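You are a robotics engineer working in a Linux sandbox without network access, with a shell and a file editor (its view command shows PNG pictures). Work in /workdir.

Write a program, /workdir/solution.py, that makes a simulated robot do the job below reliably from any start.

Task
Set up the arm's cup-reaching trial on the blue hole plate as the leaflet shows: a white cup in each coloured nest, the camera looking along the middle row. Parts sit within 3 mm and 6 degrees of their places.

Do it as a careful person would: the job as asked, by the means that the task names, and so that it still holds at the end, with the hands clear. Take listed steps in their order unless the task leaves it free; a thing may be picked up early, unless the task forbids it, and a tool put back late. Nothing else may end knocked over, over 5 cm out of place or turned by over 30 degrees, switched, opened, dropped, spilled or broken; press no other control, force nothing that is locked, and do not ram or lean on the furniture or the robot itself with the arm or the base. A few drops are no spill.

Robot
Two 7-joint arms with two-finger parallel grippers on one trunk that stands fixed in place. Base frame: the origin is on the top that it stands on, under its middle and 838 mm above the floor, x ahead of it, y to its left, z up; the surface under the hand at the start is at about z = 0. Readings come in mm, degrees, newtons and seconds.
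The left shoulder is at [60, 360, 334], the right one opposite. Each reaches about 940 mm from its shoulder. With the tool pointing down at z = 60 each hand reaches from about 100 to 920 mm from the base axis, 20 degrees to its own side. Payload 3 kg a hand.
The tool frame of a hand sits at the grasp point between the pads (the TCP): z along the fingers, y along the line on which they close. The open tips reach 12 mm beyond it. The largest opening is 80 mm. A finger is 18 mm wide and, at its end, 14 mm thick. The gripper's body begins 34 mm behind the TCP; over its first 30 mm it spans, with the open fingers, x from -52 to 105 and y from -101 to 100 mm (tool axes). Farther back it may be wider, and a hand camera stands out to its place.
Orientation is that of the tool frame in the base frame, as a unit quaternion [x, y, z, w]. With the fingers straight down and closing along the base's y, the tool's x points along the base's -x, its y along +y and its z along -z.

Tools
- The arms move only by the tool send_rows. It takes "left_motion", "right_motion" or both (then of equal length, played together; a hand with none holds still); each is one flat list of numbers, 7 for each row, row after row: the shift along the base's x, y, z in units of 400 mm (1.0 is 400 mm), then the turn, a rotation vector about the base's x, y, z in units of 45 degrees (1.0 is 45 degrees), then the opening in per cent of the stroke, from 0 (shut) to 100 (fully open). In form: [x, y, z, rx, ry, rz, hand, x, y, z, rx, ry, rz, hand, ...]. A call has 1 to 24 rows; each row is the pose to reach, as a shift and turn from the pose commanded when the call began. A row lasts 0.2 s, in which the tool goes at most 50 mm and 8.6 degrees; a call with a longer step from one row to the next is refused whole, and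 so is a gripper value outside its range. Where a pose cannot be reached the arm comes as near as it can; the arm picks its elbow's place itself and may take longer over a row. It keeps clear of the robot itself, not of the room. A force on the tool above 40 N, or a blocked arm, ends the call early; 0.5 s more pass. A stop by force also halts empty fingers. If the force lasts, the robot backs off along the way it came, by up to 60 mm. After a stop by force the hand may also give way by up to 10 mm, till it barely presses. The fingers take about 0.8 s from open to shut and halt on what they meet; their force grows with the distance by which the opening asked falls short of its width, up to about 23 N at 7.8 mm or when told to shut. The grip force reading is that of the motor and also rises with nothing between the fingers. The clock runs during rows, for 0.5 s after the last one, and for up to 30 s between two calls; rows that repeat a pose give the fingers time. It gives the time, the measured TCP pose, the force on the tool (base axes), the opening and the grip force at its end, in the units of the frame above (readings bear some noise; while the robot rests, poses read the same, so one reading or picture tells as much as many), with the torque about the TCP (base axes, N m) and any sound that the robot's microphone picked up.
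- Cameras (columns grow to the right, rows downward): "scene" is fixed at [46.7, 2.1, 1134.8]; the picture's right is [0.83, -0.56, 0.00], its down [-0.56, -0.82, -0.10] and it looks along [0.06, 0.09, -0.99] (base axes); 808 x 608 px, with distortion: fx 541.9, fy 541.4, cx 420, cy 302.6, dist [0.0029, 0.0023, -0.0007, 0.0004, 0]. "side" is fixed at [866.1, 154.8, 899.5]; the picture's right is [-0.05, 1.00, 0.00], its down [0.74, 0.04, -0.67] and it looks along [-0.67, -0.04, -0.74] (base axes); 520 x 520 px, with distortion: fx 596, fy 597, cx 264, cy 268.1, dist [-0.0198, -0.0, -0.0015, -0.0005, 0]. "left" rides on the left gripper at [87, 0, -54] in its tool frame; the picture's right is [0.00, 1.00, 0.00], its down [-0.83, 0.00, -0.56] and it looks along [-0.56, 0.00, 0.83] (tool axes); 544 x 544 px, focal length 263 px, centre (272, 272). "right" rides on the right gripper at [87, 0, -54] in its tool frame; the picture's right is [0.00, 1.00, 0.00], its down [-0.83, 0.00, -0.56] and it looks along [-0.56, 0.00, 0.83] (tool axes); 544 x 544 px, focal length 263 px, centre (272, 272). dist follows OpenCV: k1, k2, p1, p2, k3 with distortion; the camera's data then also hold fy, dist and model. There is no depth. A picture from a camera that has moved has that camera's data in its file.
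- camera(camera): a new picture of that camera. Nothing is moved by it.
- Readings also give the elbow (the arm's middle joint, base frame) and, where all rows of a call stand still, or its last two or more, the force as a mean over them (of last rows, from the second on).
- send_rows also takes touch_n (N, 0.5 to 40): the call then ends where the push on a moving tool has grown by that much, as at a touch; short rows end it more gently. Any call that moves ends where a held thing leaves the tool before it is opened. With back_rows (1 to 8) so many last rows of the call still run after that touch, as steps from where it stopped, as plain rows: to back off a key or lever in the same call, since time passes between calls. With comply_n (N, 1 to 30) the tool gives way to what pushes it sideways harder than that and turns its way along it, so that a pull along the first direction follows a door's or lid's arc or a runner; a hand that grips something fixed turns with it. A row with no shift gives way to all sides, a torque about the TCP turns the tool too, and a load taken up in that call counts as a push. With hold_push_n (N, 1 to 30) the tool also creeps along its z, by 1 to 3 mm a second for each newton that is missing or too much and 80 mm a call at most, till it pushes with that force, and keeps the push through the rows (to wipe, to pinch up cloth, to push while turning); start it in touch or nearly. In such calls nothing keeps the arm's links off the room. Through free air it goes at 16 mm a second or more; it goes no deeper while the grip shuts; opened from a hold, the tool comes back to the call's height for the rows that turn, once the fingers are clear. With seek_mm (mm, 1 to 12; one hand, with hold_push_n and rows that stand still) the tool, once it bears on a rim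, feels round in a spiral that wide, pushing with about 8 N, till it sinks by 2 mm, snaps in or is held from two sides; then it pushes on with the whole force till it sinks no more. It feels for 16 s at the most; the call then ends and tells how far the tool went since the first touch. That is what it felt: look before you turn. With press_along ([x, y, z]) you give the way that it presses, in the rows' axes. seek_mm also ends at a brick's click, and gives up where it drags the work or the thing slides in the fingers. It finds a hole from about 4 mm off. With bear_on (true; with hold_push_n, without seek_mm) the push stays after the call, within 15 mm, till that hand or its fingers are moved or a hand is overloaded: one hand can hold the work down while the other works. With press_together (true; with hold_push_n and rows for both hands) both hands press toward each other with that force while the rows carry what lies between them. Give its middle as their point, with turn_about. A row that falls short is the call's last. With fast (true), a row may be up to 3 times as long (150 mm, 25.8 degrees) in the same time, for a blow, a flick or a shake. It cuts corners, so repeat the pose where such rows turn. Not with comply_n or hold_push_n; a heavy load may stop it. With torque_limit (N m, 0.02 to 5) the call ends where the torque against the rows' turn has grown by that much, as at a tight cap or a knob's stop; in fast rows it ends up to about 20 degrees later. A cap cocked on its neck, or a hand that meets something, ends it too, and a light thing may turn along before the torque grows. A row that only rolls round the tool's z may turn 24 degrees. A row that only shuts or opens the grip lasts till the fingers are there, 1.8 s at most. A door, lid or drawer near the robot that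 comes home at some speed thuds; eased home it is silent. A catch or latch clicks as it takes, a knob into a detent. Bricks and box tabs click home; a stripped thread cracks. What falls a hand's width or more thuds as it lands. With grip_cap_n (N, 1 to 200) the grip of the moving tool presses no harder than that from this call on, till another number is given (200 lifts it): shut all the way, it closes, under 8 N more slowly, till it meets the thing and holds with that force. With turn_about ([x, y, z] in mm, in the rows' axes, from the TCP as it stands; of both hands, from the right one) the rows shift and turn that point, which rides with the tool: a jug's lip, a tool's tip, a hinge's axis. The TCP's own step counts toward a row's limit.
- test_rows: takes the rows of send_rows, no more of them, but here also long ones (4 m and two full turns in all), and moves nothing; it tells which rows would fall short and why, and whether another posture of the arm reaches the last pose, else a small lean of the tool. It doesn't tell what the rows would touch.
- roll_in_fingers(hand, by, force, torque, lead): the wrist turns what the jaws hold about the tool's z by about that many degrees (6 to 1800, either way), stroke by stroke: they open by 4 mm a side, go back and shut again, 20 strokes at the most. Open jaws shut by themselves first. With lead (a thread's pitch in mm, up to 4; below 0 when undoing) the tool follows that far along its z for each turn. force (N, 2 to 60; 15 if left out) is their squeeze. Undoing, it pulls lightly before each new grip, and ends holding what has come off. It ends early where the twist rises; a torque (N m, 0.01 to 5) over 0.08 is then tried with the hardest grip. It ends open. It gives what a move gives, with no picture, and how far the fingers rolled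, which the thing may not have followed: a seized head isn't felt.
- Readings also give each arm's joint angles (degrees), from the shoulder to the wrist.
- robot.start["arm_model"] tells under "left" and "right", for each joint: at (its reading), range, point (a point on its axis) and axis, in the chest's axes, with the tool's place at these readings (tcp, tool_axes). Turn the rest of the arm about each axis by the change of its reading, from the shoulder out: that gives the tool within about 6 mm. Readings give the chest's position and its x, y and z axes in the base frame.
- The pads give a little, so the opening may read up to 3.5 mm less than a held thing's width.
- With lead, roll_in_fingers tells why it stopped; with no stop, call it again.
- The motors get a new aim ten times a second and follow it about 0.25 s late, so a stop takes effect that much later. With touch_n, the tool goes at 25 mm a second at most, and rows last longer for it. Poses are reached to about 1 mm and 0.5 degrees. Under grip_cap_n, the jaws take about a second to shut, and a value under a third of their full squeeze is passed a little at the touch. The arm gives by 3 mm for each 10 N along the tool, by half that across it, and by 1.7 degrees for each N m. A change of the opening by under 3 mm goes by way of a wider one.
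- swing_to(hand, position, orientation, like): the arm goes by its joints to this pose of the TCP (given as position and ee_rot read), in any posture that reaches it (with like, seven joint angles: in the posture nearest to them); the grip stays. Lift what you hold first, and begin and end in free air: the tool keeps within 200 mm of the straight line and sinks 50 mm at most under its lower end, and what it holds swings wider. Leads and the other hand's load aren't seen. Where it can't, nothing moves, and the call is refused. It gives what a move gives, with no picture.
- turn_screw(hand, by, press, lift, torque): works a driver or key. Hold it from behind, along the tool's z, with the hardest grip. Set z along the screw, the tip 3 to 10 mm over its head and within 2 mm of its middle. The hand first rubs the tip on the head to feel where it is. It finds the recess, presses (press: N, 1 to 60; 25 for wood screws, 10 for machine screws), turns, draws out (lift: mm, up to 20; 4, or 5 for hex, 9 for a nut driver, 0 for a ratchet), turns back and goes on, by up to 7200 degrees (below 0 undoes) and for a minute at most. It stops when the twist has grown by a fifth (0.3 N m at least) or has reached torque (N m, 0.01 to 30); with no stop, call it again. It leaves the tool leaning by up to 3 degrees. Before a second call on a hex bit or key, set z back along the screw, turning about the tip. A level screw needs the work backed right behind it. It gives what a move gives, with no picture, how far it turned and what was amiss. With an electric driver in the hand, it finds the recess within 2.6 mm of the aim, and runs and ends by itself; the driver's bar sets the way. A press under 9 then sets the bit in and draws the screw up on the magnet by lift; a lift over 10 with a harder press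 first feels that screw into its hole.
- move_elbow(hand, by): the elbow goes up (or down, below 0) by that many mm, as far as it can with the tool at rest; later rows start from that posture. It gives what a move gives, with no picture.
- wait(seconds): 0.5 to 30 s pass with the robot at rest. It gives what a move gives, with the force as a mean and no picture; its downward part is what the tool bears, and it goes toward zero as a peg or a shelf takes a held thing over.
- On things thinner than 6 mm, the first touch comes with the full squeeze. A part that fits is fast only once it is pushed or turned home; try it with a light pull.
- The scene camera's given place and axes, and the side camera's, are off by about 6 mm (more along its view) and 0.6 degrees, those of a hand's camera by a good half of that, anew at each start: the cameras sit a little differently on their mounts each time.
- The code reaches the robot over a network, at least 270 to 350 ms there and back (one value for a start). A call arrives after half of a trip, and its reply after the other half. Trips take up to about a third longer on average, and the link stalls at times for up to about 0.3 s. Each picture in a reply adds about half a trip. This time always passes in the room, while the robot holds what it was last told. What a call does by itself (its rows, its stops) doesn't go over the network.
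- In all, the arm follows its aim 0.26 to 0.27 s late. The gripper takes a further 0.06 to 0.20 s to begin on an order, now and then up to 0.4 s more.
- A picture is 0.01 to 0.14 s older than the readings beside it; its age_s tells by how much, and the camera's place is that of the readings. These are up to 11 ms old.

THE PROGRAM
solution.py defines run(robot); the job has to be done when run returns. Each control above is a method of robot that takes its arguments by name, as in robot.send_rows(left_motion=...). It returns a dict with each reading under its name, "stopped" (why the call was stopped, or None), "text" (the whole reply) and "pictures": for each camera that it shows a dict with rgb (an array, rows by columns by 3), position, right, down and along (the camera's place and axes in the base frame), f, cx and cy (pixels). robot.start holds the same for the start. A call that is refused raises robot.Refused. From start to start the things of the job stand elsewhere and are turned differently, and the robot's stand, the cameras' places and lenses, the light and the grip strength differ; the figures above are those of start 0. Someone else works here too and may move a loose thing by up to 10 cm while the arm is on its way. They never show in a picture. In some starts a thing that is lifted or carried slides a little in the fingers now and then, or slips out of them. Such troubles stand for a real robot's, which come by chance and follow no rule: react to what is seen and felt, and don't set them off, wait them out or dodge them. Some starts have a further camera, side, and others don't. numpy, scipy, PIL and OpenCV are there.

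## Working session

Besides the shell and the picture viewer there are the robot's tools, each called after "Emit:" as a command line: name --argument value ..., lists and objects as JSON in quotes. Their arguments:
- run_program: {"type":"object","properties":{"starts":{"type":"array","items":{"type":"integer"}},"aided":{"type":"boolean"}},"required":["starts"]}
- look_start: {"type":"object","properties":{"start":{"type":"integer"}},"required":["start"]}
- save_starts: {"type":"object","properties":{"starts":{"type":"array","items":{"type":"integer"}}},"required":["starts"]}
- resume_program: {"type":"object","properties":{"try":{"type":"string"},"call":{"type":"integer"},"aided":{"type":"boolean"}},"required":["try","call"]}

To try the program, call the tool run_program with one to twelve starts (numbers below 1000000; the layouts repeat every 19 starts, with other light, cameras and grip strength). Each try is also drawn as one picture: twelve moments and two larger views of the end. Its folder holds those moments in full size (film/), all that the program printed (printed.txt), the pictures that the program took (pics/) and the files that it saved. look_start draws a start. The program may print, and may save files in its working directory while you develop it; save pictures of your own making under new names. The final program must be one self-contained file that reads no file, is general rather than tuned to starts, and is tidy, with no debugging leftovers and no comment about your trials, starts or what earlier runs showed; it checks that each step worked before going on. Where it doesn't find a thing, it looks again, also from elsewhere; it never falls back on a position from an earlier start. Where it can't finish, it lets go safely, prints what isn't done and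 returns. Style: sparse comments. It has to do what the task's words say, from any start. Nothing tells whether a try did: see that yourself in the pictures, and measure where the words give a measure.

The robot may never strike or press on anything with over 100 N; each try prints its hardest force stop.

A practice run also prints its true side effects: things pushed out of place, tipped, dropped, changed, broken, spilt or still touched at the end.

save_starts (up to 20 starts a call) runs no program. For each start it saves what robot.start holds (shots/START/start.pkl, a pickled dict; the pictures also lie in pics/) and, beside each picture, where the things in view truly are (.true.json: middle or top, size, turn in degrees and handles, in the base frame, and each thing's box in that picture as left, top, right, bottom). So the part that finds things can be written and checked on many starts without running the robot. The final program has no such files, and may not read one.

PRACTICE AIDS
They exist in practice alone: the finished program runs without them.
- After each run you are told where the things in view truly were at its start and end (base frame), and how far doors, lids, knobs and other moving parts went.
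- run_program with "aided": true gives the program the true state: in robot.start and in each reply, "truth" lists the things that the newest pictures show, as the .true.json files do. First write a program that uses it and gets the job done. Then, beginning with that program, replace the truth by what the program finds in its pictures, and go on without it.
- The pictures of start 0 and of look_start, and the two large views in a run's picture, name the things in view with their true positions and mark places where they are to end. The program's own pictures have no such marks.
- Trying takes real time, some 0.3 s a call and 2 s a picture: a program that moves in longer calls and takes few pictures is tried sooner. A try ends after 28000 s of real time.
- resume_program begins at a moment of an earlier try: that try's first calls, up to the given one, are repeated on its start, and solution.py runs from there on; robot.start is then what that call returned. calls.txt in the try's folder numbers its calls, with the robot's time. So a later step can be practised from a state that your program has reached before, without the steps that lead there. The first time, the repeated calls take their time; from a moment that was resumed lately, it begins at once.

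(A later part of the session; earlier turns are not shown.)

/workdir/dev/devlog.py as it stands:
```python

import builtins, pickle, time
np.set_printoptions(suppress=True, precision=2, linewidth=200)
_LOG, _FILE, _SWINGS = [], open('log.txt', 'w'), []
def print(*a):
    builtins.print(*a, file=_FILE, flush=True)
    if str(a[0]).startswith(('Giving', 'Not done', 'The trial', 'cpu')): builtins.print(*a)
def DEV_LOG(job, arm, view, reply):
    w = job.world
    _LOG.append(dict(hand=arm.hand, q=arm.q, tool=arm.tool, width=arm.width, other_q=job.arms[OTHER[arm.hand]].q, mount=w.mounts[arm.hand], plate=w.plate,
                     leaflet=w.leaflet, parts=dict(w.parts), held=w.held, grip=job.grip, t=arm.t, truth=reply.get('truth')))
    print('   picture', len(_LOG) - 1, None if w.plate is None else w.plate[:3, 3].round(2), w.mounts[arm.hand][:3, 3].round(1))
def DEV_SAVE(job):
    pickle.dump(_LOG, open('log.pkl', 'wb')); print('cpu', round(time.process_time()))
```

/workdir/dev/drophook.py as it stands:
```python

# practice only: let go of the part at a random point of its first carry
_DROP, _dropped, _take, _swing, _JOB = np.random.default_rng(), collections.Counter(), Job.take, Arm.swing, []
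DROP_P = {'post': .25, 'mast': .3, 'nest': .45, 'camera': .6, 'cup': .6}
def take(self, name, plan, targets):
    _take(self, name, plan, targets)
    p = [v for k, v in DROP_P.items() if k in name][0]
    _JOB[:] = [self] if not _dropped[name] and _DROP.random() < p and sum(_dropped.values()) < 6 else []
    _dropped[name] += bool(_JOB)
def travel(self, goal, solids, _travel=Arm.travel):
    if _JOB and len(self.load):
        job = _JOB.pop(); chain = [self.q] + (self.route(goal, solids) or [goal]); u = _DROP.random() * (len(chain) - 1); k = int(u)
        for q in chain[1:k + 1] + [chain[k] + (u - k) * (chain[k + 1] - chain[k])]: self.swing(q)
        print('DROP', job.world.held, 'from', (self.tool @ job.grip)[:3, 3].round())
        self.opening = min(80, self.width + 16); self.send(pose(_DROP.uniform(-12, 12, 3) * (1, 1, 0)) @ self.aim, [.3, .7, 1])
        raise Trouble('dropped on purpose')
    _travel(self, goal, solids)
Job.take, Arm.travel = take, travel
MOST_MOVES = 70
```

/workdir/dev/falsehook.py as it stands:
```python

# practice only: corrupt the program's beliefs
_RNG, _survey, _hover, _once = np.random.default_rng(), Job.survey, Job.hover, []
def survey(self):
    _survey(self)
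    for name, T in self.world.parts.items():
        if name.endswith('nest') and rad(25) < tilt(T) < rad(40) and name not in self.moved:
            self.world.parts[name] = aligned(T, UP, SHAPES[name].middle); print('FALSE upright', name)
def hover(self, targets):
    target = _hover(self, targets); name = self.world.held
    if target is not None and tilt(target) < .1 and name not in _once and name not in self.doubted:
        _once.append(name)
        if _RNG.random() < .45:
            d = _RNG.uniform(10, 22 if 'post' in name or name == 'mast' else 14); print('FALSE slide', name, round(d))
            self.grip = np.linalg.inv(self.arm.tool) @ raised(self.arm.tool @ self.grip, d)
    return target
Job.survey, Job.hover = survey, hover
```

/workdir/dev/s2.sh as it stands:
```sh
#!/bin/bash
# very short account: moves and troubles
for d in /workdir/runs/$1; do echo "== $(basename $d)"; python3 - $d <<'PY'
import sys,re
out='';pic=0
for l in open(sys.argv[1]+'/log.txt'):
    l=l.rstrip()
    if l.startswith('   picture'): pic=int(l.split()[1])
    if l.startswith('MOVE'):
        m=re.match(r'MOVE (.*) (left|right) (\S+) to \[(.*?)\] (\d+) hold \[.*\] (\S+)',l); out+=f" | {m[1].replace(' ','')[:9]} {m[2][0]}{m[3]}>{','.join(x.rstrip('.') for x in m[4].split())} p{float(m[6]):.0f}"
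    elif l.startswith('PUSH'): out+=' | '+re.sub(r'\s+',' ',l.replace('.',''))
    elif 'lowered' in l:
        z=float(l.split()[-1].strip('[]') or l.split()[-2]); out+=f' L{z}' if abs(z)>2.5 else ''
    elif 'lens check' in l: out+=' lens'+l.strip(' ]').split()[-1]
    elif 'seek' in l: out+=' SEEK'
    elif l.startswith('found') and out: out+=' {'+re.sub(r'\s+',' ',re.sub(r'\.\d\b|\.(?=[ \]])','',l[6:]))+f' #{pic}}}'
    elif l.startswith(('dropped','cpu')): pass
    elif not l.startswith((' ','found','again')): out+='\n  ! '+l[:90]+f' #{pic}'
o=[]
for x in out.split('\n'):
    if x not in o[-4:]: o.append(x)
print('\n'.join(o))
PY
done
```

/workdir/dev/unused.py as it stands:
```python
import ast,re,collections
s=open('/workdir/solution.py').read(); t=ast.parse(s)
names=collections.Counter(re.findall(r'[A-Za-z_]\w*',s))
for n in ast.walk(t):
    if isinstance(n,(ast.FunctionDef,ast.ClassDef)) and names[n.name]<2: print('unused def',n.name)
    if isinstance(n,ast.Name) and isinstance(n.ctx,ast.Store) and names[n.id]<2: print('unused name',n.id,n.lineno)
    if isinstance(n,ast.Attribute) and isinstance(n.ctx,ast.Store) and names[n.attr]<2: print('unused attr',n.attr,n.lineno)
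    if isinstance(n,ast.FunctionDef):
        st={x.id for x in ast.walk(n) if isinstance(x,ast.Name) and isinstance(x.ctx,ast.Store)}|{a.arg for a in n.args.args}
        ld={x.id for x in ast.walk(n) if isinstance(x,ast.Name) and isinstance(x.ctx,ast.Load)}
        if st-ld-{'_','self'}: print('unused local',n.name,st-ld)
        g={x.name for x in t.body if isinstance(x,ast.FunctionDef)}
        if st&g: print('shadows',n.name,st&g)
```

```bash
cd /workdir; dev/build.sh final; wc solution.py; cat dev/build.sh; cat /tmp/w_new.txt | tail -80
```

```text
1908 solution.py
 1908 11866 96247 solution.py
#!/bin/bash
# build.sh dev|drop|final
cd /workdir
case $1 in
final) cat src/*.py | grep -v '#DEV$' > solution.py;;
drop) cat src/*.py dev/devlog.py dev/drophook.py > solution.py;;
corner) cat src/*.py dev/devlog.py dev/cornerhook.py > solution.py;;
false) cat src/*.py dev/devlog.py dev/falsehook.py > solution.py;;
*) cat src/*.py dev/devlog.py > solution.py;;
esac
python3 -c "import ast;ast.parse(open('/workdir/solution.py').read())" && wc -l solution.py
51 short post 90 [259. 3. 31.] 13 ok 56s cpu 3 sp:l3.4*90 sp:r6.8 []
52 short post 90 [303. -63. 31.] 14 ok 58s cpu 4 sp:l4.0*90 sp:r7.1 []
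50 short post 90 [137. 128. 13.] 12 ok 74s cpu 13 c2:r2.0*0 sp:r3.6*90 sp:r7.1 []
53 short post 90 [-12. 186. 13.] 15 ok 58s cpu 12 sp:r11.3*90 sp:r8.8 []
54 short post 90 [127. 25. 13.] 16 ok 49s cpu 8 sp:r11.5*90 sp:r6.8 []
56 short post 90 [ 459. -326. 13.] 18 ok 48s cpu 3 sp:r3.0*90 sp:l6.6 []
57 short post 90 [431. 35. 13.] 0 ok 48s cpu 3 sp:l3.1*90 sp:l6.4 []
55 short post 90 [ 8. -119. 13.] 17 ok 67s cpu 14 PUSH-sp:l[ 54. -31.]z38l30 PUSH-sp:l[ 18. -32.]z24l15 sp:r7.4 []
59 short post 90 [367. 271. 13.] 2 ok 56s cpu 5 sp:l5.6*90 sp:r7.7 []
60 short post 90 [192. 70. 31.] 3 ok 57s cpu 12 sp:r3.6*90 sp:l10.7 []
61 short post 90 [266. 409. 13.] 4 ok 86s cpu 21 PUSH-sp:r[-44. -44.]z37l30 c1:r1.7*0 sp:l6.1*90 sp:l6.3 []
62 short post 90 [437. 351. 13.] 5 ok 29s cpu 2 sp:r7.5 []
63 short post 90 [350. 404. 13.] 6 ok 57s cpu 4 sp:l4.4*90 sp:r7.1 []
64 short post 90 [ 546. -323. 13.] 7 ok 53s cpu 4 sp:r10.6*90 sp:r7.6 []
65 short post 90 [277. -39. 31.] 8 ok 46s cpu 13 sp:r5.3*90 sp:r6.7 []
58 short post 90 [183. 314. 13.] 1 ok 154s cpu 76 PUSH-sp:r[-10. -36.]z24l30 cc:r1.7*0 yn:r3.1*0 c3:r1.2*0 PUSH-sp:r[-46. -80.]z36l30 sp:r12.0*90 sp:r9.1 []
67 mast 90 [ 253. -288. 13.] 10 ok 51s cpu 8 mm:l3.9*90 mm:l5.0 []
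68 mast 90 [258. 68. 31.] 11 ok 29s cpu 4 mm:l6.5 []
66 mast 90 [ 74. -187. 13.] 9 ok 55s cpu 13 mm:l9.4*90 mm:r6.3 []
70 mast 90 [283. 21. 31.] 13 ok 28s cpu 3 mm:l6.6 []
71 mast 90 [148. 32. 13.] 14 ok 29s cpu 6 mm:l6.0 []
69 mast 90 [ 298. -298. 13.] 12 ok 52s cpu 18 mm:l3.7*90 mm:l5.0 []
72 mast 90 [ 532. -385. 13.] 15 ok 28s cpu 20 mm:r6.7 []
73 mast 90 [536. 188. 13.] 16 ok 44s cpu 42 mm:l4.8*90 mm:l4.7 []
74 mast 90 [ 150. -106. 13.] 17 ok 46s cpu 33 mm:l3.2*90 mm:l4.5 []
75 mast 90 [ 121. -217. 13.] 18 ok 53s cpu 20 mm:r8.4*90 mm:r6.5 []
77 mast 90 [ 66. -102. 13.] 1 ok 26s cpu 7 mm:l8.2 []
78 mast 90 [ 591. -298. 13.] 2 ok 32s cpu 4 mm:l5.7 []
79 mast 90 [-52. 107. 13.] MOCK: rows out of reach left [-148. 45. -44. 165. 92. 6. 20.] 3 ok 157s cpu 44 cc:r3.9*0 PUSH-mm:l[80. 46.]z36l30 PUSH-mm:l[36. 10.]z24l15 PUSH-mm:r[ 10. -36.]z38l30 mm:r3.7*90 mm:l7.1 ['no clear way for the left arm']
80 mast 90 [ 466. -374. 13.] 4 ok 35s cpu 5 mm:r7.1 []
76 mast 90 [ 32. -94. 13.] 0 ok 103s cpu 80 gn:r4.1*0 PUSH-mm:l[37. 0.]z35l15 PUSH-mm:l[-18. -32.]z36l30 mm:l4.8*90 mm:l4.4 ['no clear way for the left arm', 'no clear way for the left arm', 'no clear way for the right arm', 'no clear way for the left arm', 'no clear way for the right arm', 'no clear way for the right arm']
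81 mast 90 [274. 12. 31.] 5 ok 27s cpu 7 mm:r6.9 []
0 camera 93 [ 400. -124. 21.] 0 ok 51s cpu 4 cc:r8.0 cc:r1.2 []
1 camera 93 [ 321. -297. 21.] 1 ok 52s cpu 8 cc:l7.6 cc:l2.3 []
2 camera 93 [ 153. -151. 22.] 2 ok 34s cpu 6 cc:l6.7 []
3 camera 93 [164. 79. 40.] 3 ok 31s cpu 2 cc:l7.6 []
4 camera 93 [ 509. -249. 22.] 4 ok 55s cpu 9 cc:r9.9*93 cc:l7.9 []
5 camera 93 [511. 257. 22.] 5 ok 58s cpu 10 c1:l1.8*0 cc:r9.3 []
6 camera 93 [ 425. -126. 22.] 6 ok 58s cpu 6 cc:l5.4 cc:r2.0 []
7 camera 93 [ 224. -387. 22.] 7 ok 46s cpu 4 cc:r5.0 cc:r1.3 []
9 camera 93 [548. 345. 22.] 9 ok 55s cpu 4 cc:l6.3 cc:r1.9 []
10 camera 93 [ 82. -190. 22.] 10 ok 45s cpu 9 PUSH-cc:l[16. 60.]z44l30 cc:l5.1 []
8 camera 93 [284. 185. 22.] 8 ok 57s cpu 18 cc:l9.7*93 cc:l6.3 []
12 camera 93 [ 423. -298. 22.] 12 ok 36s cpu 5 cc:l6.7 []
11 camera 93 [21. 89. 22.] MOCK: rows out of reach left [-151. 65. -62. 168. 114. 45. -50.] 11 ok 93s cpu 15 PUSH-cc:l[92. 0.]z35l15 cc:r7.9 cc:r1.7 []
13 camera 93 [ 386. -388. 22.] 13 ok 49s cpu 6 cc:r4.8 cc:r1.3 []
15 camera 93 [ 454. -114. 22.] 15 ok 31s cpu 2 cc:l8.6 []
14 camera 93 [ 421. -366. 22.] 14 ok 48s cpu 4 cc:l5.2 cc:l1.5 []
17 camera 93 [263. 99. 40.] 17 ok 49s cpu 14 cc:l7.8*93 cc:l6.7 []
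16 camera 93 [354. -45. 40.] 16 ok 89s cpu 34 PUSH-cc:r[-32. 18.]z60l15 PUSH-cc:r[-32. 18.]z60l15 cc:r8.8*93 cc:r6.4 cc:r1.6 []
19 camera 93 [250. 150. 40.] 0 ok 61s cpu 10 cc:r30.9*93 cc:l6.3 []
18 camera 93 [235. 365. 22.] 18 ok 60s cpu 79 cc:r11.6*93 cc:l6.4 ['no clear way for the right arm', 'no clear way for the right arm', 'no clear way for the right arm', 'no clear way for the right arm']
```

```bash
cd /workdir/dev; ./s2.sh '038*' | head -200
```

```text
== 038_start307
 | tallpost l1.8>265,-100,4 p0 | mediumpos r4.5>265,10,4 p10 | shortpost l3.9>155,-45,4 p30 | mast l2.5>210,120,4 p30 | yellownes l7.5>265,10,59 p60 | rednest r2.9>155,-45,34 p10 | greennest l3.3>265,-100,84 p20 | camera r4.1>210,120,119 p20 lens1.02 | cup1 r1.5>155,-45,54 p10 | cup3 r2.2>265,10,79 p30 | cup2 r1.6>265,-100,104 p10
  ! The trial is set up. #51
== 038_start311
 | tallpost l1.0>365,-100,4 p0 | mediumpos l1.1>365,10,4 p20 | shortpost l1.4>255,-45,4 p0
  ! the left arm was stopped on its way #15 {short post 0 [ 254 -153 13] 90 #24} | PUSH short post left [ 297 -156 23] [-37 0 0] 150 | shortpost l4.1>288,-365,13 p90 | shortpost r7.5>255,-45,4 p60 | mast r1.2>310,120,4 p10 | rednest r1.9>255,-45,34 p0 | yellownes r1.4>365,10,59 p0 | greennest r2.3>365,-100,84 p30 | camera l5.2>310,120,119 p60 lens-48. | camera l1.6>310,120,119 p10 lens-1.98 | cup3 r3.4>255,-45,54 p20 L3.8 | cup3 l1.0>255,-45,54 p0 | cup2 l0.9>365,10,79 p0 | cup1 l1.3>365,-100,104 p0
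  ! not where expected: cup 1 #79 {cup 1 0.65 [311 346 25 ] 0 #88} | cup1 r1.7>365,-100,104 p10
  ! The trial is set up. #100
== 038_start314
 | tallpost l1.7>293,10,31 p90 | tallpost l6.1>365,-100,4 p50 | mediumpos l1.5>365,10,4 p10 SEEK | shortpost l2.9>288,-365,13 p80 | shortpost r7.1>255,-45,4 p40 | mast r1.4>310,120,4 p0 | rednest r3.0>255,-45,34 p30 | yellownes r1.4>365,10,59 p10 | greennest r2.2>365,-100,84 p20 | camera l2.7>310,120,119 p10
  ! not where expected: camera #36 {camera 0.53 [449 306 22] 93 #45} | cup1 r1.3>145,145,0 p0 | camera l7.1>310,120,119 p70 lens-22. | camera l1.4>310,120,119 p10 lens1.52 | cup1 r1.9>255,-45,54 p0 | cup3 r1.4>365,10,79 p10 | cup2 r2.0>365,-100,104 p30
  ! The trial is set up. #74
== 038_start317
 | tallpost l2.9>278,-50,31 p90 | tallpost l6.1>365,-100,4 p50 | mediumpos l1.0>365,10,4 p0 | shortpost l4.4>255,-45,4 p30
  ! not where expected: short post #18 {short post 0.41 [ 146 -224 12] 91 #27} | PUSH short post left [ 183 -256 25] [-26 26 0] 300 | shortpost l12.5>258,70,31 p120 | shortpost r7.6>255,-45,4 p60 | mast r1.3>310,120,4 p10 | rednest r3.9>255,-45,34 p40 | yellownes r1.6>365,10,59 p10 | greennest l2.5>365,-100,84 p10 | camera l2.3>310,120,119 p0 lens1.49 | cup2 r5.8>255,-45,54 p30 | cup1 r1.5>365,10,79 p10 | cup3 r2.3>365,-100,104 p30
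  ! The trial is set up. #77
== 038_start318
 | tallpost l1.4>365,-100,4 p10 | mediumpos l0.3>365,10,4 p0 | shortpost l1.1>254,-45,4 p0 | mast l1.2>309,120,4 p0 | rednest l1.4>254,-45,34 p0 | yellownes r2.7>364,10,59 p10 | greennest l2.3>364,-100,84 p10
  ! the left arm was stopped on its way #27 {green nest 0 [ 215 -154 14] 36 #36} | greennest r3.7>365,-100,84 p10 | camera r2.5>309,120,119 p30 lens1.01 | cup3 r3.1>255,-45,54 p20 | cup1 r1.5>365,10,79 p10 | cup2 r1.7>365,-100,104 p10
  ! The trial is set up. #61
== 038_start341
 | tallpost l1.1>365,-49,4 p10 | mediumpos l3.2>365,61,4 p30 | shortpost l1.7>255,6,4 p10 | mast l1.4>310,171,4 p10 | rednest l2.3>255,6,34 p30 | yellownes r2.7>365,61,59 p40 | greennest r1.5>365,-49,84 p10 | camera r1.9>310,171,119 p10 lens2. | cup2 r1.7>255,6,54 p20 | cup1 l1.8>365,61,79 p10 | cup3 l4.6>365,-49,104 p60
  ! not where expected: cup 3 #40 {cup 3 0.61 [227 395 25 ] 0 #49} | cup3 r3.0>365,-49,104 p30
  ! The trial is set up. #61
```

```bash
cd /workdir; awk 'length>120' solution.py; python3 dev/unused.py; grep -n -i -E 'DEV|trial|start ?[0-9]|debug|truth|open\(' solution.py; sed -n 1,520p solution.py
```

```text
unused local outline {'eye'}
1:"""Builds the cup-reaching trial on the hole plate, step by step as the leaflet shows. Units: mm, radians."""
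925:    """Turns the trial camera about its axis to where its lens is seen, and tells how plainly it is."""
974:    def trial(self):
1396:    """Upright poses well clear of the other parts and of the trial: in a spare hole or, for a cup, on the table."""
1397:    shape, others = SHAPES[name], world.clutter(name) + world.trial()
1404:    """Targets in which a part rests in the open, leaning about so much; the trial camera's lens stays as in T."""
1412:    rooms = distance(world.clutter(name) + world.trial() * for_long, places + 10 * UP, 170)
1539:        """Looks at the trial camera from in front of its lens, and notes where it points."""
1906:        print('The trial is set up.')
"""Builds the cup-reaching trial on the hole plate, step by step as the leaflet shows. Units: mm, radians."""
import collections
import contextlib
import functools
import heapq
import itertools

import cv2
import numpy as np
from scipy import ndimage
from scipy.optimize import least_squares
from scipy.spatial.transform import Rotation as Rot

rad = np.radians
UP = np.array([0., 0., 1.])


def unit(v):
    return v / (np.linalg.norm(v, axis=-1, keepdims=True) + 1e-12)


def turn(axis, angle):
    angle = np.asarray(angle, float)
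    R = np.zeros(angle.shape + (3, 3))
    i, j = (axis + 1) % 3, (axis + 2) % 3
    R[..., axis, axis] = 1
    R[..., i, i] = R[..., j, j] = np.cos(angle)
    R[..., j, i] = np.sin(angle)
    R[..., i, j] = -np.sin(angle)
    return R


def pose(p=(0, 0, 0), R=np.eye(3)):
    p = np.asarray(p, float)
    T = np.zeros(np.broadcast_shapes(p.shape[:-1], R.shape[:-2]) + (4, 4))
    T[..., :3, :3], T[..., :3, 3], T[..., 3, 3] = R, p, 1
    return T


def spin(axis, angle):
    return pose(R=turn(axis, angle))


def carry(T, points):
    return points @ np.swapaxes(T[..., :3, :3], -1, -2) + T[..., None, :3, 3]


def spot(T, point):
    return T[..., :3, :3] @ np.asarray(point, float) + T[..., :3, 3]


def raised(T, height):
    return pose(np.multiply.outer(height, UP)) @ T


def backed(T, length):
    return T @ pose(np.multiply.outer(length, -UP))


def gap(A, B):
    return B[:3, 3] - A[:3, 3], Rot.from_matrix(B[:3, :3] @ A[:3, :3].T).as_rotvec()


def apart(A, B):
    return np.linalg.norm(B[:3, 3] - A[:3, 3])


def tilt(T):
    return np.arccos(np.clip(T[..., 2, 2], -1, 1))


def pointing_down(yaw, pitch=0.):
    return turn(2, yaw) @ turn(1, np.pi - np.asarray(pitch))


def box(low, high, T=np.eye(4)):
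    return T @ pose(np.add(low, high) / 2), np.subtract(high, low) / 2


def rod(radius, z0, z1, T=np.eye(4)):
    return T @ pose((0, 0, (z0 + z1) / 2)), np.array([radius, (z1 - z0) / 2])


def ball(radius, centre):
    return pose(centre), np.array([radius])


def distance(solids, points, within=100.):
    """Signed distance from each point to the nearest box, rod or ball, exact up to `within`."""
    flat = np.ascontiguousarray(points.reshape(-1, 3).T, np.float32)
    best = np.full(flat.shape[1], within, np.float32)
    low, high = flat.min(1), flat.max(1)
    for T, half in solids:
        if np.linalg.norm(np.clip(T[:3, 3], low, high) - T[:3, 3]) > np.linalg.norm(half) + within:
            continue
        local = np.abs(T[:3, :3].T.astype(np.float32) @ (flat - T[:3, 3:].astype(np.float32)))
        if len(half) < 3:
            round_axes = 4 - len(half)
            local = np.vstack([np.sqrt((local[:round_axes] ** 2).sum(0)), local[round_axes:]])
        local -= half[:, None].astype(np.float32)
        np.minimum(best, np.sqrt((np.maximum(local, 0) ** 2).sum(0)) + np.minimum(local.max(0), 0), out=best)
    return best.reshape(points.shape[:-1])


# ---------------------------------------------------------------- the robot's build

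SIDE = {'left': 1, 'right': -1}
OTHER = {'left': 'right', 'right': 'left'}
PARKED = rad([-22, -33, 0, 118, 0, 95, -22])
LOW = rad([-164, -99, -164, 38, -164, -14, -209])
HIGH = rad([164, 99, 164, 174, 164, 179, 119])
LINKS = np.array([(0, 0, 0), (0, 0, 316), (82.5, 0, 0), (-82.5, 0, 384), (0, 0, 0), (-88, 0, 0), (0, 0, 207)])
LINK_BALLS = {
    1: [(0, -68, 0, 62), (0, 0, 0, 62), (0, 68, 0, 62), (0, 35, 70, 62), (0, 0, 130, 60)],
    2: [(0, 0, -130, 60), (25, 20, -70, 60), (82.5, 55, 0, 58), (82.5, 0, 0, 58), (82.5, -55, 0, 58)],
    3: [(-45, -30, 45, 60), (-82.5, 0, 105, 60)],
    4: [(0, 0, -225, 58), (0, 35, -185, 48), (0, 72, -135, 36), (0, 82, -90, 36), (0, 78, -45, 44), (0, 72, 0, 56)],
    5: [(0, 10, 0, 52), (-45, 5, 0, 48), (-88, 0, -55, 48), (-88, 0, -10, 48), (-88, 0, 30, 46)],
}
ARM_RADII = np.concatenate([np.array(balls, float)[:, 3] for balls in LINK_BALLS.values()])
UPPER_ARM, FREE_ARM, FOREARM, WRIST = slice(0, 7), slice(5, None), slice(12, None), slice(16, None)
PALM = np.array(
    [(x, y, -46, 12) for x in (-9, 9) for y in np.linspace(-88, 88, 13)]
    + [(x, y, -38, 4) for x in (-15, 15) for y in (-96, 96)] + [(0, y, -78, 27) for y in np.linspace(-76, 76, 7)]
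    + [(-41, y, z, 13) for y in (-6, 6) for z in (-56, -76)]
    + [(95, 0, -68, 23), (70, 0, -80, 10), (50, 0, -88, 10), (0, 0, -112, 40), (0, 0, -142, 46)]
    + [(0, y, -128, 30) for y in (-66, 66)])
FINGER = np.array([(x, y, z, 3) for x in (-6, 0, 6) for y in (3, 11.5) for z in (-4, 2.5, 9)]
                  + [(x, y, z, r) for x in (-4, 4) for y, z, r in ((15, -13, 6), (19, -21, 7), (21, -29, 7))])
FINGER_OUTLINES = [np.array([(x, y, z) for x in (-10, 10) for y, z in corners], float) for corners in (
    [(-1, 13), (15, 13), (19, -9), (-1, -9)], [(3, -8), (19, -8), (30, -28), (30, -40), (6, -40)])]
PALM_OUTLINE = np.array([(20, y, z) for y in (-110, 110) for z in (-30, -60)], float)
HAND_CAMERA = pose((87, 0, -54), np.array([[0, -.827, -.562], [1, 0, 0], [0, -.562, .827]]))
TRUNK = [rod(56, 0, 48), box((-105, -29, 45), (82, 29, 96)), rod(26, 0, 900, pose((-10, 0, 90), turn(1, -.19)))]


def hand_balls(width):
    finger = FINGER + (0, width / 2, 0, 0)
    return np.vstack([finger, finger * (1, -1, 1, 1), PALM])


def shoulder(hand):
    return np.array([60., 360 * SIDE[hand], 334])


def pedestal(hand):
    foot = pose(shoulder(hand) * (1, 1, 0))
    return [rod(62, 0, 300, foot), rod(76, 0, 60, foot), box((-155, -82, 0), (0, 82, 80), foot)]


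def keep_out(hand):
    """The room round a pedestal that the controller lets no hand into."""
    foot = pose(shoulder(hand) * (1, 1, 0))
    return [box((-160, -y, 0), (x, y, 158), foot) for x, y in ((88, 77), (79, 86))] + [rod(105, 161, 345, foot)]


def frames(hand, q):
    """The frame after each joint, and the tool's."""
    p, R, out = np.zeros(q.shape[:-1] + (3,)) + shoulder(hand), np.eye(3), []
    for k in range(7):
        R = R @ (turn(1, q[..., k]) if k % 2 else turn(2, -SIDE[hand] * q[..., k]))
        out.append(pose(p, R))
        p = p + R @ LINKS[k]
    return out + [pose(p, R)]


def arm_centres(hand, links):
    mirror = (1, -SIDE[hand], 1)
    return np.concatenate([carry(links[k], np.array(balls)[:, :3] * mirror) for k, balls in LINK_BALLS.items()], -2)


def limit_room(q):
    return np.minimum(q - LOW, HIGH - q).min(-1)


def postures(hand, T):
    """Joint angles that give this tool pose, sampled along the last joint."""
    s = -SIDE[hand]
    q7 = np.linspace(LOW[6], HIGH[6], 132)
    F = T[:3, :3] @ turn(2, -s * q7)
    d = T[:3, 3] - 207 * F[..., 2] + 88 * F[..., 0] - shoulder(hand)
    e = np.einsum('nij,ni->nj', F, d)
    u, v = np.hypot(82.5, 316), np.hypot(82.5, 384)
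    with np.errstate(invalid='ignore'):
        q4 = np.arccos(((d * d).sum(-1) - u * u - v * v) / (2 * u * v)) + np.arcsin(82.5 / u) + np.arcsin(82.5 / v)
        a = 82.5 * np.cos(q4) - 316 * np.sin(q4) - 82.5
        b = 82.5 * np.sin(q4) + 316 * np.cos(q4) + 384
        roll = np.arcsin(-e[:, 1] / a)
    out = []
    for q5 in (roll, np.pi - roll):
        q6 = np.arctan2(a * np.cos(q5), b) - np.arctan2(e[:, 0], e[:, 2])
        M = F @ turn(1, -q6) @ turn(2, -q5) @ turn(1, -q4)
        for flip in (1, -1):
            q1 = np.arctan2(flip * M[:, 1, 2], flip * M[:, 0, 2])
            q2 = flip * np.arccos(np.clip(M[:, 2, 2], -1, 1))
            q3 = np.arctan2(flip * M[:, 2, 1], -flip * M[:, 2, 0])
            out.append(np.stack([s * q1, q2, s * q3, q4, s * q5, q6, q7], -1))
    middle = (LOW + HIGH) / 2
    q = (np.vstack(out) - middle + np.pi) % (2 * np.pi) - np.pi + middle
    return q[limit_room(q) > rad(2)]


def follow(hand, q, path):
    """The postures that the controller goes through along a path of tool poses, from each posture in q."""
    out = []
    for T in path:
        for _ in range(2):
            links = frames(hand, q)
            tool = links[7]
            axes = np.stack([links[k][:, :3, 1] if k % 2 else -SIDE[hand] * links[k][:, :3, 2] for k in range(7)], 1)
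            levers = tool[:, None, :3, 3] - np.stack([link[:, :3, 3] for link in links[:7]], 1)
            J = np.concatenate([np.cross(axes, levers), 300 * axes], 2)
            twist = np.cross(tool[:, :3, :3], T[:3, :3], axisa=1, axisb=0).sum(1) / 2
            error = np.concatenate([T[:3, 3] - tool[:, :3, 3], 300 * twist], 1)
            q = q + (J @ np.linalg.solve(np.swapaxes(J, 1, 2) @ J + 4 * np.eye(6), error[..., None]))[..., 0]
        out.append(np.where(np.linalg.norm(error, axis=1, keepdims=True) < 4, q, LOW - 1))
    return np.stack(out, 1)


# ---------------------------------------------------------------- moving an arm

TRANSIT_MARGIN, ARMS_APART = 18., 21.
NO_LOAD = np.zeros((0, 4))
PEDESTALS, KEEP_OUT = pedestal('left') + pedestal('right'), keep_out('left') + keep_out('right')


class Trouble(Exception):
    """A move did not go as planned; the caller looks again and tries anew."""


class Refusal(Trouble):
    """A move was turned down or had no clear way; nothing was touched."""


def nearest(centres, radii, others, other_radii):
    spans = np.linalg.norm(centres[..., :, None, :] - others[..., None, :, :], axis=-1)
    return (spans - radii[:, None] - other_radii).min((-1, -2))


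def ball_room(solids, tools, balls, within=100.):
    return (distance(solids, carry(tools, balls[:, :3]), within) - balls[:, 3]).min(-1)


def arm_room(hand, q, solids):
    """Above zero where the arm keeps its margins to the room, to the robot's body and to its joints' ends."""
    links = frames(hand, q)
    centres, palm = arm_centres(hand, links), carry(links[7], PALM[:, :3])
    return np.min([
        (distance(solids, centres[..., FREE_ARM, :]) - ARM_RADII[FREE_ARM]).min(-1) - 10,
        (distance(pedestal(hand), centres[..., FOREARM, :]) - ARM_RADII[FOREARM]).min(-1) - 35,
        ball_room(KEEP_OUT, links[7], PALM) - 1,
        ball_room(TRUNK, links[7], PALM) - 10,
        nearest(palm, PALM[:, 3], centres[..., UPPER_ARM, :], ARM_RADII[UPPER_ARM]) - 50,
        nearest(centres[..., WRIST, :], ARM_RADII[WRIST], centres[..., UPPER_ARM, :], ARM_RADII[UPPER_ARM]) - 22,
        10 * (np.degrees(limit_room(q)) - 2)], 0)


def arm_solids(hand, q, margin=0.):
    links = frames(hand, q)
    solids = ([ball(r, c) for r, c in zip(ARM_RADII, arm_centres(hand, links))] + pedestal(hand)
              + [box((-52, -101, -160), (30, 101, -34), links[7]), box((30, -20, -100), (115, 20, -45), links[7]),
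                 box((-10, -65, -34), (10, 65, 12), links[7])])
    return [(T, half + margin) for T, half in solids]


def awkwardness(q):
    cramped = np.clip(1 - np.minimum(q - LOW, HIGH - q) / rad([25, 15, 25, 8, 25, 15, 25]), 0, None)
    return 6 * (cramped ** 2).sum(-1) + .4 * (q[..., [2, 4]] ** 2).sum(-1)


def swing_time(a, b):
    return np.abs(a - b).max(-1) / rad(45) + .2 * np.abs(a - b).sum(-1)


def joint_line(a, b):
    return np.linspace(a, b, 6 + int(np.abs(a - b).sum() / rad(4)))


class Arm:
    def __init__(self, robot, hand):
        self.robot, self.hand = robot, hand
        self.read(robot.start)
        self.aim, self.opening = self.tool, self.width
        self.load, self.refused = NO_LOAD, []
        self.rng = np.random.default_rng(0)

    def read(self, reply):
        hand = self.hand
        self.tool = pose(reply[hand + '_position'], Rot.from_quat(reply[hand + '_ee_rot']).as_matrix())
        self.q, self.width = rad(reply[hand + '_joint angles']), reply[hand + '_width']
        return reply.get('stopped')

    def call(self, control, aim, **arguments):
        try:
            stopped = self.read(control(**arguments))
        except self.robot.Refused as refusal:
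            raise Refusal(f'the {self.hand} arm refused a move: {refusal}')
        arrived = not stopped and apart(self.tool, aim) < 7
        self.aim = aim if arrived else self.tool
        return arrived

    def send(self, T, shares, **options):
        shift, twist = gap(self.aim, T)
        rows = np.c_[np.outer(shares, shift / 400), np.outer(shares, twist / rad(45)),
                     np.full(len(shares), np.clip(self.opening / .8, 0, 100))]
        return self.call(self.robot.send_rows, T, **{self.hand + '_motion': rows.ravel().tolist()}, **options)

    def slide(self, T, step=22., **options):
        """Moves the tool straight to T and tells whether it got there."""
        shift, twist = gap(self.aim, T)
        count = int(np.clip(np.ceil(max(np.linalg.norm(shift) / step, np.linalg.norm(twist) / rad(5))), 1, 24))
        share = np.arange(1, count + 1) / count
        return self.send(T, share if 'touch_n' in options else share ** 2 * (3 - 2 * share), **options)

    def settle(self, T, within):
        """Takes out what is left of the aiming error, in small steps."""
        for _ in range(3):
            shift = gap(self.tool, T)[0]
            if np.linalg.norm(shift) < within or not self.send(pose(shift) @ self.aim, [1], touch_n=4):
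                break

    def stay(self, rows, **options):
        return self.send(self.aim, np.ones(rows), **options)

    def set_fingers(self, opening, **options):
        self.opening = opening
        self.stay(1, **options)

    def swing(self, goal):
        """Goes along the joint line, in pieces that keep near the straight way."""
        start = self.q
        line = joint_line(start, goal)
        tools = frames(self.hand, line)[7]
        way = tools[:, :3, 3]
        astray = np.linalg.norm(way - np.linspace(way[0], way[-1], len(way)), axis=1).max()
        if astray > 150 or way[:, 2].min() < min(way[0, 2], way[-1, 2]) - 30:
            self.swing((start + goal) / 2)
            return self.swing(goal)
        T = tools[-1]
        if not self.call(self.robot.swing_to, T, hand=self.hand, position=T[:3, 3].tolist(),
                         orientation=Rot.from_matrix(T[:3, :3]).as_quat().tolist(), like=np.degrees(goal).tolist()):
            raise Trouble(f'the {self.hand} arm was stopped on its way')
        if np.abs(self.q - goal).max() > rad(25):
            raise Trouble(f'the {self.hand} arm took another posture')

    def via_postures(self, goal):
        ends = [self.q, goal]
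        lifts = [raised(frames(self.hand, q)[7], np.arange(25., 301, 25)) for q in ends]
        vias = [follow(self.hand, q[None], lift)[0, [0, 1, 3, 6, 11]] for q, lift in zip(ends, lifts)]
        mixes = self.rng.uniform(-.1, 1.1, (70, 1)) + self.rng.normal(0, .2, (70, 7))
        high = [np.vstack([q, via])[limit_room(np.vstack([q, via])) > 0][-1] for q, via in zip(ends, vias)]
        spread = high[0] + mixes * (high[1] - high[0]) + self.rng.normal(0, .2, (70, 7))
        return np.vstack(vias + [(vias[0] + vias[1]) / 2, spread])

    def route(self, goal, solids):
        """The quickest chain of clear joint lines to the goal posture; empty if there is none."""
        balls = np.vstack([hand_balls(max(self.width, self.opening)), self.load])
        vias = self.via_postures(goal)
        nodes = np.vstack([self.q, goal, vias[arm_room(self.hand, vias, solids) > 0]])
        tools = frames(self.hand, nodes)[7]
        rooms, bends = ball_room(solids, tools, balls), np.minimum(arm_room(self.hand, nodes, solids), 0)

        def clear(i, j):
            if any(np.abs(nodes[[i, j]] - ends).max() < .25 for ends in self.refused):
                return False
            line = joint_line(nodes[i], nodes[j])
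            way = frames(self.hand, line)[7]
            need = [rooms[k] - 1 + .1 * np.linalg.norm(way[:, :3, 3] - tools[k, :3, 3], axis=1) for k in (0, 1)]
            return ((ball_room(solids, way, balls) > np.minimum(np.minimum(*need), TRANSIT_MARGIN)).all()
                    and arm_room(self.hand, line, solids).min() > min(bends[i], bends[j]) - 3)

        reached, queue = {}, [(0., 0., 0, 0)]
        while queue and 1 not in reached:
            _, cost, i, parent = heapq.heappop(queue)
            if i in reached or (i and not clear(parent, i)):
                continue
            reached[i] = reached.get(parent, []) + [nodes[i]]
            for j in range(1, len(nodes)):
                if j not in reached and (j == 1 or rooms[j] > min(rooms[:2].min(), TRANSIT_MARGIN)):
                    total = cost + 1.5 + swing_time(nodes[i], nodes[j]) + apart(tools[i], tools[j]) / 200
                    heapq.heappush(queue, (total + swing_time(nodes[j], goal), total, j, i))
        return reached.get(1, [])[1:]

    def travel(self, goal, solids):
        for _ in range(5):
            for q in self.route(goal, solids):
                try:
                    self.swing(q)
                except Refusal:
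                    self.refused.append((self.q, q))
                    break
                if np.array_equal(q, goal):
                    return
        raise Refusal(f'no clear way for the {self.hand} arm')

    def best_posture(self, T, solids):
        Q = postures(self.hand, T)
        Q = Q[arm_room(self.hand, Q, solids) > 0] if len(Q) else Q
        return Q[np.argmin(awkwardness(Q) + swing_time(Q, self.q))] if len(Q) else None


# ---------------------------------------------------------------- the things

DECK, PEG = 18., 14.
PAINTED, ANY, BARE = 1, 0, -1
HOLES = {f'{column}{row}': np.array([55. * (row - 2), 55. * (2 - k), DECK])
         for k, column in enumerate('ABCDE') for row in (1, 2, 3)}
ALL_HOLES = np.array(list(HOLES.values()) + [(x, y, DECK) for x in (-105, -35, 35, 105) for y in (-225, 225)])


def around(r, z, angle):
    return np.stack(np.broadcast_arrays(r * np.cos(angle), r * np.sin(angle), z), -1)


class Shape:
    """A turned body.

    profile: (radius, height, coat of the next stretch), from the foot's middle round to the top's.
    rods: (radius, from, to) that enclose it. grips: (width, from, to). rests: (lean in degrees, height of its middle).
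    """

    def __init__(self, paint, profile, rods, grips=(), rests=(), anchor=None):
        self.paint, self.rods, self.grips, self.rests = paint, rods, grips, rests
        self.peg = PEG if profile[:4] == PEG_PROFILE else 0.
        self.corners = corners = np.array([point[:2] for point in profile], float)
        coats = np.array([point[2] for point in profile[:-1]])
        self.length, self.radius = corners[:, 1].max(), corners[:, 0].max()
        self.middle = np.array([0, 0, self.length / 2])
        steps = np.diff(corners, axis=0)
        normals = unit(steps[:, ::-1] * (1, -1))
        inside = cv2.fillPoly(np.zeros((700, 160), np.uint8), [np.int32(corners * 5 + (0, 10))], 1)
        self.inside = cv2.erode(inside, np.ones((5, 5), np.uint8)) > 0
        self.stretches = [(*(corners[k] + steps[k] * (j + .5) / n), *normals[k], k) for k in range(len(steps))
                          for n in [max(1, round(np.linalg.norm(steps[k]) / 3))] for j in range(n)]
        r, z, nr, nz, k = self.stretches = np.array(self.stretches).T
        angle = np.arange(5 * len(r)) * 2.4
        r, z, nr, nz, k = np.repeat(self.stretches, 5, 1)
        self.skin, self.skin_normals, self.coats = around(r, z, angle), around(nr, nz, angle), coats[k.astype(int)]
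        rings = [(*corners[k], 2 * np.pi * j / n, *normals[k - 1], *normals[k],
                  normals[k - 1] @ normals[k] < .6 or coats[k - 1] * coats[k] < 0)
                 for k in range(1, len(steps)) for n in [int(1.5 * corners[k, 0])] for j in range(n)]
        r, z, angle, nr0, nz0, nr1, nz1, crease = np.array(rings).T
        self.rings, self.ring_ways = around(r, z, angle), around(1, 0, angle + np.pi / 2)
        self.ring_faces, self.creases = np.stack([around(nr0, nz0, angle), around(nr1, nz1, angle)]), crease > 0
        self.balls = np.pad(np.vstack([self.rings[::4], self.skin[::4]]), ((0, 0), (0, 1)))
        self.anchor = anchor or self.middle[2]

    def solids(self, T):
        return [rod(*size, T) for size in self.rods]

    def in_sight(self, points, eye):
        ray = points[:, None] + unit(eye - points)[:, None] * np.arange(1, 70, 1.2)[:, None]
        row, column = np.int32(ray[..., 2] * 5 + 10.5), np.int32(np.hypot(ray[..., 0], ray[..., 1]) * 5 + .5)
        return ~self.inside[row.clip(0, 699), column.clip(0, 159)].any(1)

    def outline(self, eye):
        """What an eye in the shape's frame sees: edge points, their directions, painted points and bare points."""
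        facing = (self.ring_faces * (eye - self.rings)).sum(-1) > 0
        ring = self.creases | (facing[0] != facing[1])
        r, z, nr, nz, _ = self.stretches[:, self.stretches[2] > .05]
        cosine = (r - nz * (eye[2] - z) / nr) / (np.hypot(*eye[:2]) + 1e-6)
        r, z, nr, nz, cosine = np.array([r, z, nr, nz, cosine])[:, np.abs(cosine) < 1]
        angles = np.arctan2(eye[1], eye[0]) + np.outer((1, -1), np.arccos(cosine))
        points = np.vstack([self.rings[ring], *around(r, z, angles)])
        ways = np.vstack([self.ring_ways[ring], *around(-nz, nr, angles)])
        seen = self.in_sight(points, eye)
        face = ((self.skin_normals * unit(eye - self.skin)).sum(-1) > .25) & (self.coats != ANY)
        face[face] = self.in_sight(self.skin[face], eye)
        return points[seen], ways[seen], *(self.skin[face & (self.coats == coat)] for coat in (PAINTED, BARE))


class Leaflet:
    """The leaflet's stand, known by its edges, its printed grid and its blue drawings; the origin is under its face."""
    face = spin(1, rad(-60))
    paint, middle, radius = 'blue', spot(face, (150, 0, 0)), 150
    across = np.array([(u, y, 0) for u in (6, 101, 189, 276) for y in range(-195, 200, 15)], float)
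    upward = np.array([(u, y, 0) for y in (-210, -67, 67, 210) for u in range(15, 300, 15)], float)
    balls = carry(face, np.vstack([across, upward]))
    ways = carry(face, np.repeat([(0., 1, 0), (1, 0, 0)], (len(across), len(upward)), 0))
    drawings = carry(face, np.array([(u + du, y + dy, 0.) for u, y in ((44, -128), (233, 132), (40, -8))
                                     for du in (-8, 8) for dy in (-22, 22)]))

    def outline(self, eye):
        return self.balls, self.ways, self.drawings, self.drawings[:0]

    def solids(self, T):
        return [box((0, -212, -60), (308, 212, 2), T @ self.face), box((60, -212, 0), (200, 212, 100), T),
                box((120, -212, 0), (200, 212, 230), T)]


PEG_PROFILE = [(0, 0, ANY), (4, 0, ANY), (5.9, 2, ANY), (5.9, PEG, ANY)]


def coated(coat, *corners):
    return [(r, z, coat) for r, z in corners]


def post(length, paint):
    banded = paint != 'black'
    body = (coated(BARE, (13, PEG)) + coated(PAINTED, (13, 16.8)) + coated(BARE, (13, 26), (13, length)) if banded
            else coated(PAINTED, (13, PEG), (13, length)))
    return Shape(paint, PEG_PROFILE + body + coated(ANY, (6.2, length), (6.2, length - 16), (0, length - 16)),
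                 rods=[(6, 0, PEG), (13, PEG, length)], grips=[(26, PEG, length)],
                 rests=[(0, length / 2), (90, 13), (180, length / 2)], anchor=21 if banded else None)


def nest(paint):
    return Shape(paint, PEG_PROFILE + coated(PAINTED, (26, PEG), (25.8, 29), (22.5, 29), (22.3, 20), (0, 20)),
                 rods=[(6, 0, PEG), (26, PEG, 29)], grips=[(52, PEG, 29), (12, 0, PEG)],
                 rests=[(0, 14.5), (34, 14.5), (90, 26), (180, 14.5)], anchor=21)


CUP = Shape('white', coated(PAINTED, (0, 0), (18.8, 0), (26.8, 50)) + coated(ANY, (23.7, 50), (17, 3.5), (0, 3.5)),
            rods=[(22, 0, 18), (24.5, 18, 34), (26.5, 34, 50)], grips=[(52, 28, 50), (44, 2, 26)],
            rests=[(0, 25), (81, 22.5), (180, 25)])
CAMERA = Shape('white', PEG_PROFILE + coated(PAINTED, (21, PEG), (22.8, 15.5), (22.8, 27.5), (21.5, 29.2), (16, 32),
                                             (15, 35), (20.2, 43), (20.2, 64.8), (18.5, 67.5), (12, 74.5), (6, 76.7),
                                             (0, 77.2)),
               rods=[(6, 0, PEG), (22.8, PEG, 30), (20.2, 30, 70), (13, 70, 77)],
               grips=[(45.6, 15, 30), (40.4, 44, 64)], rests=[(0, 38.5), (59, 29), (78, 24), (93, 21)], anchor=55)
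```

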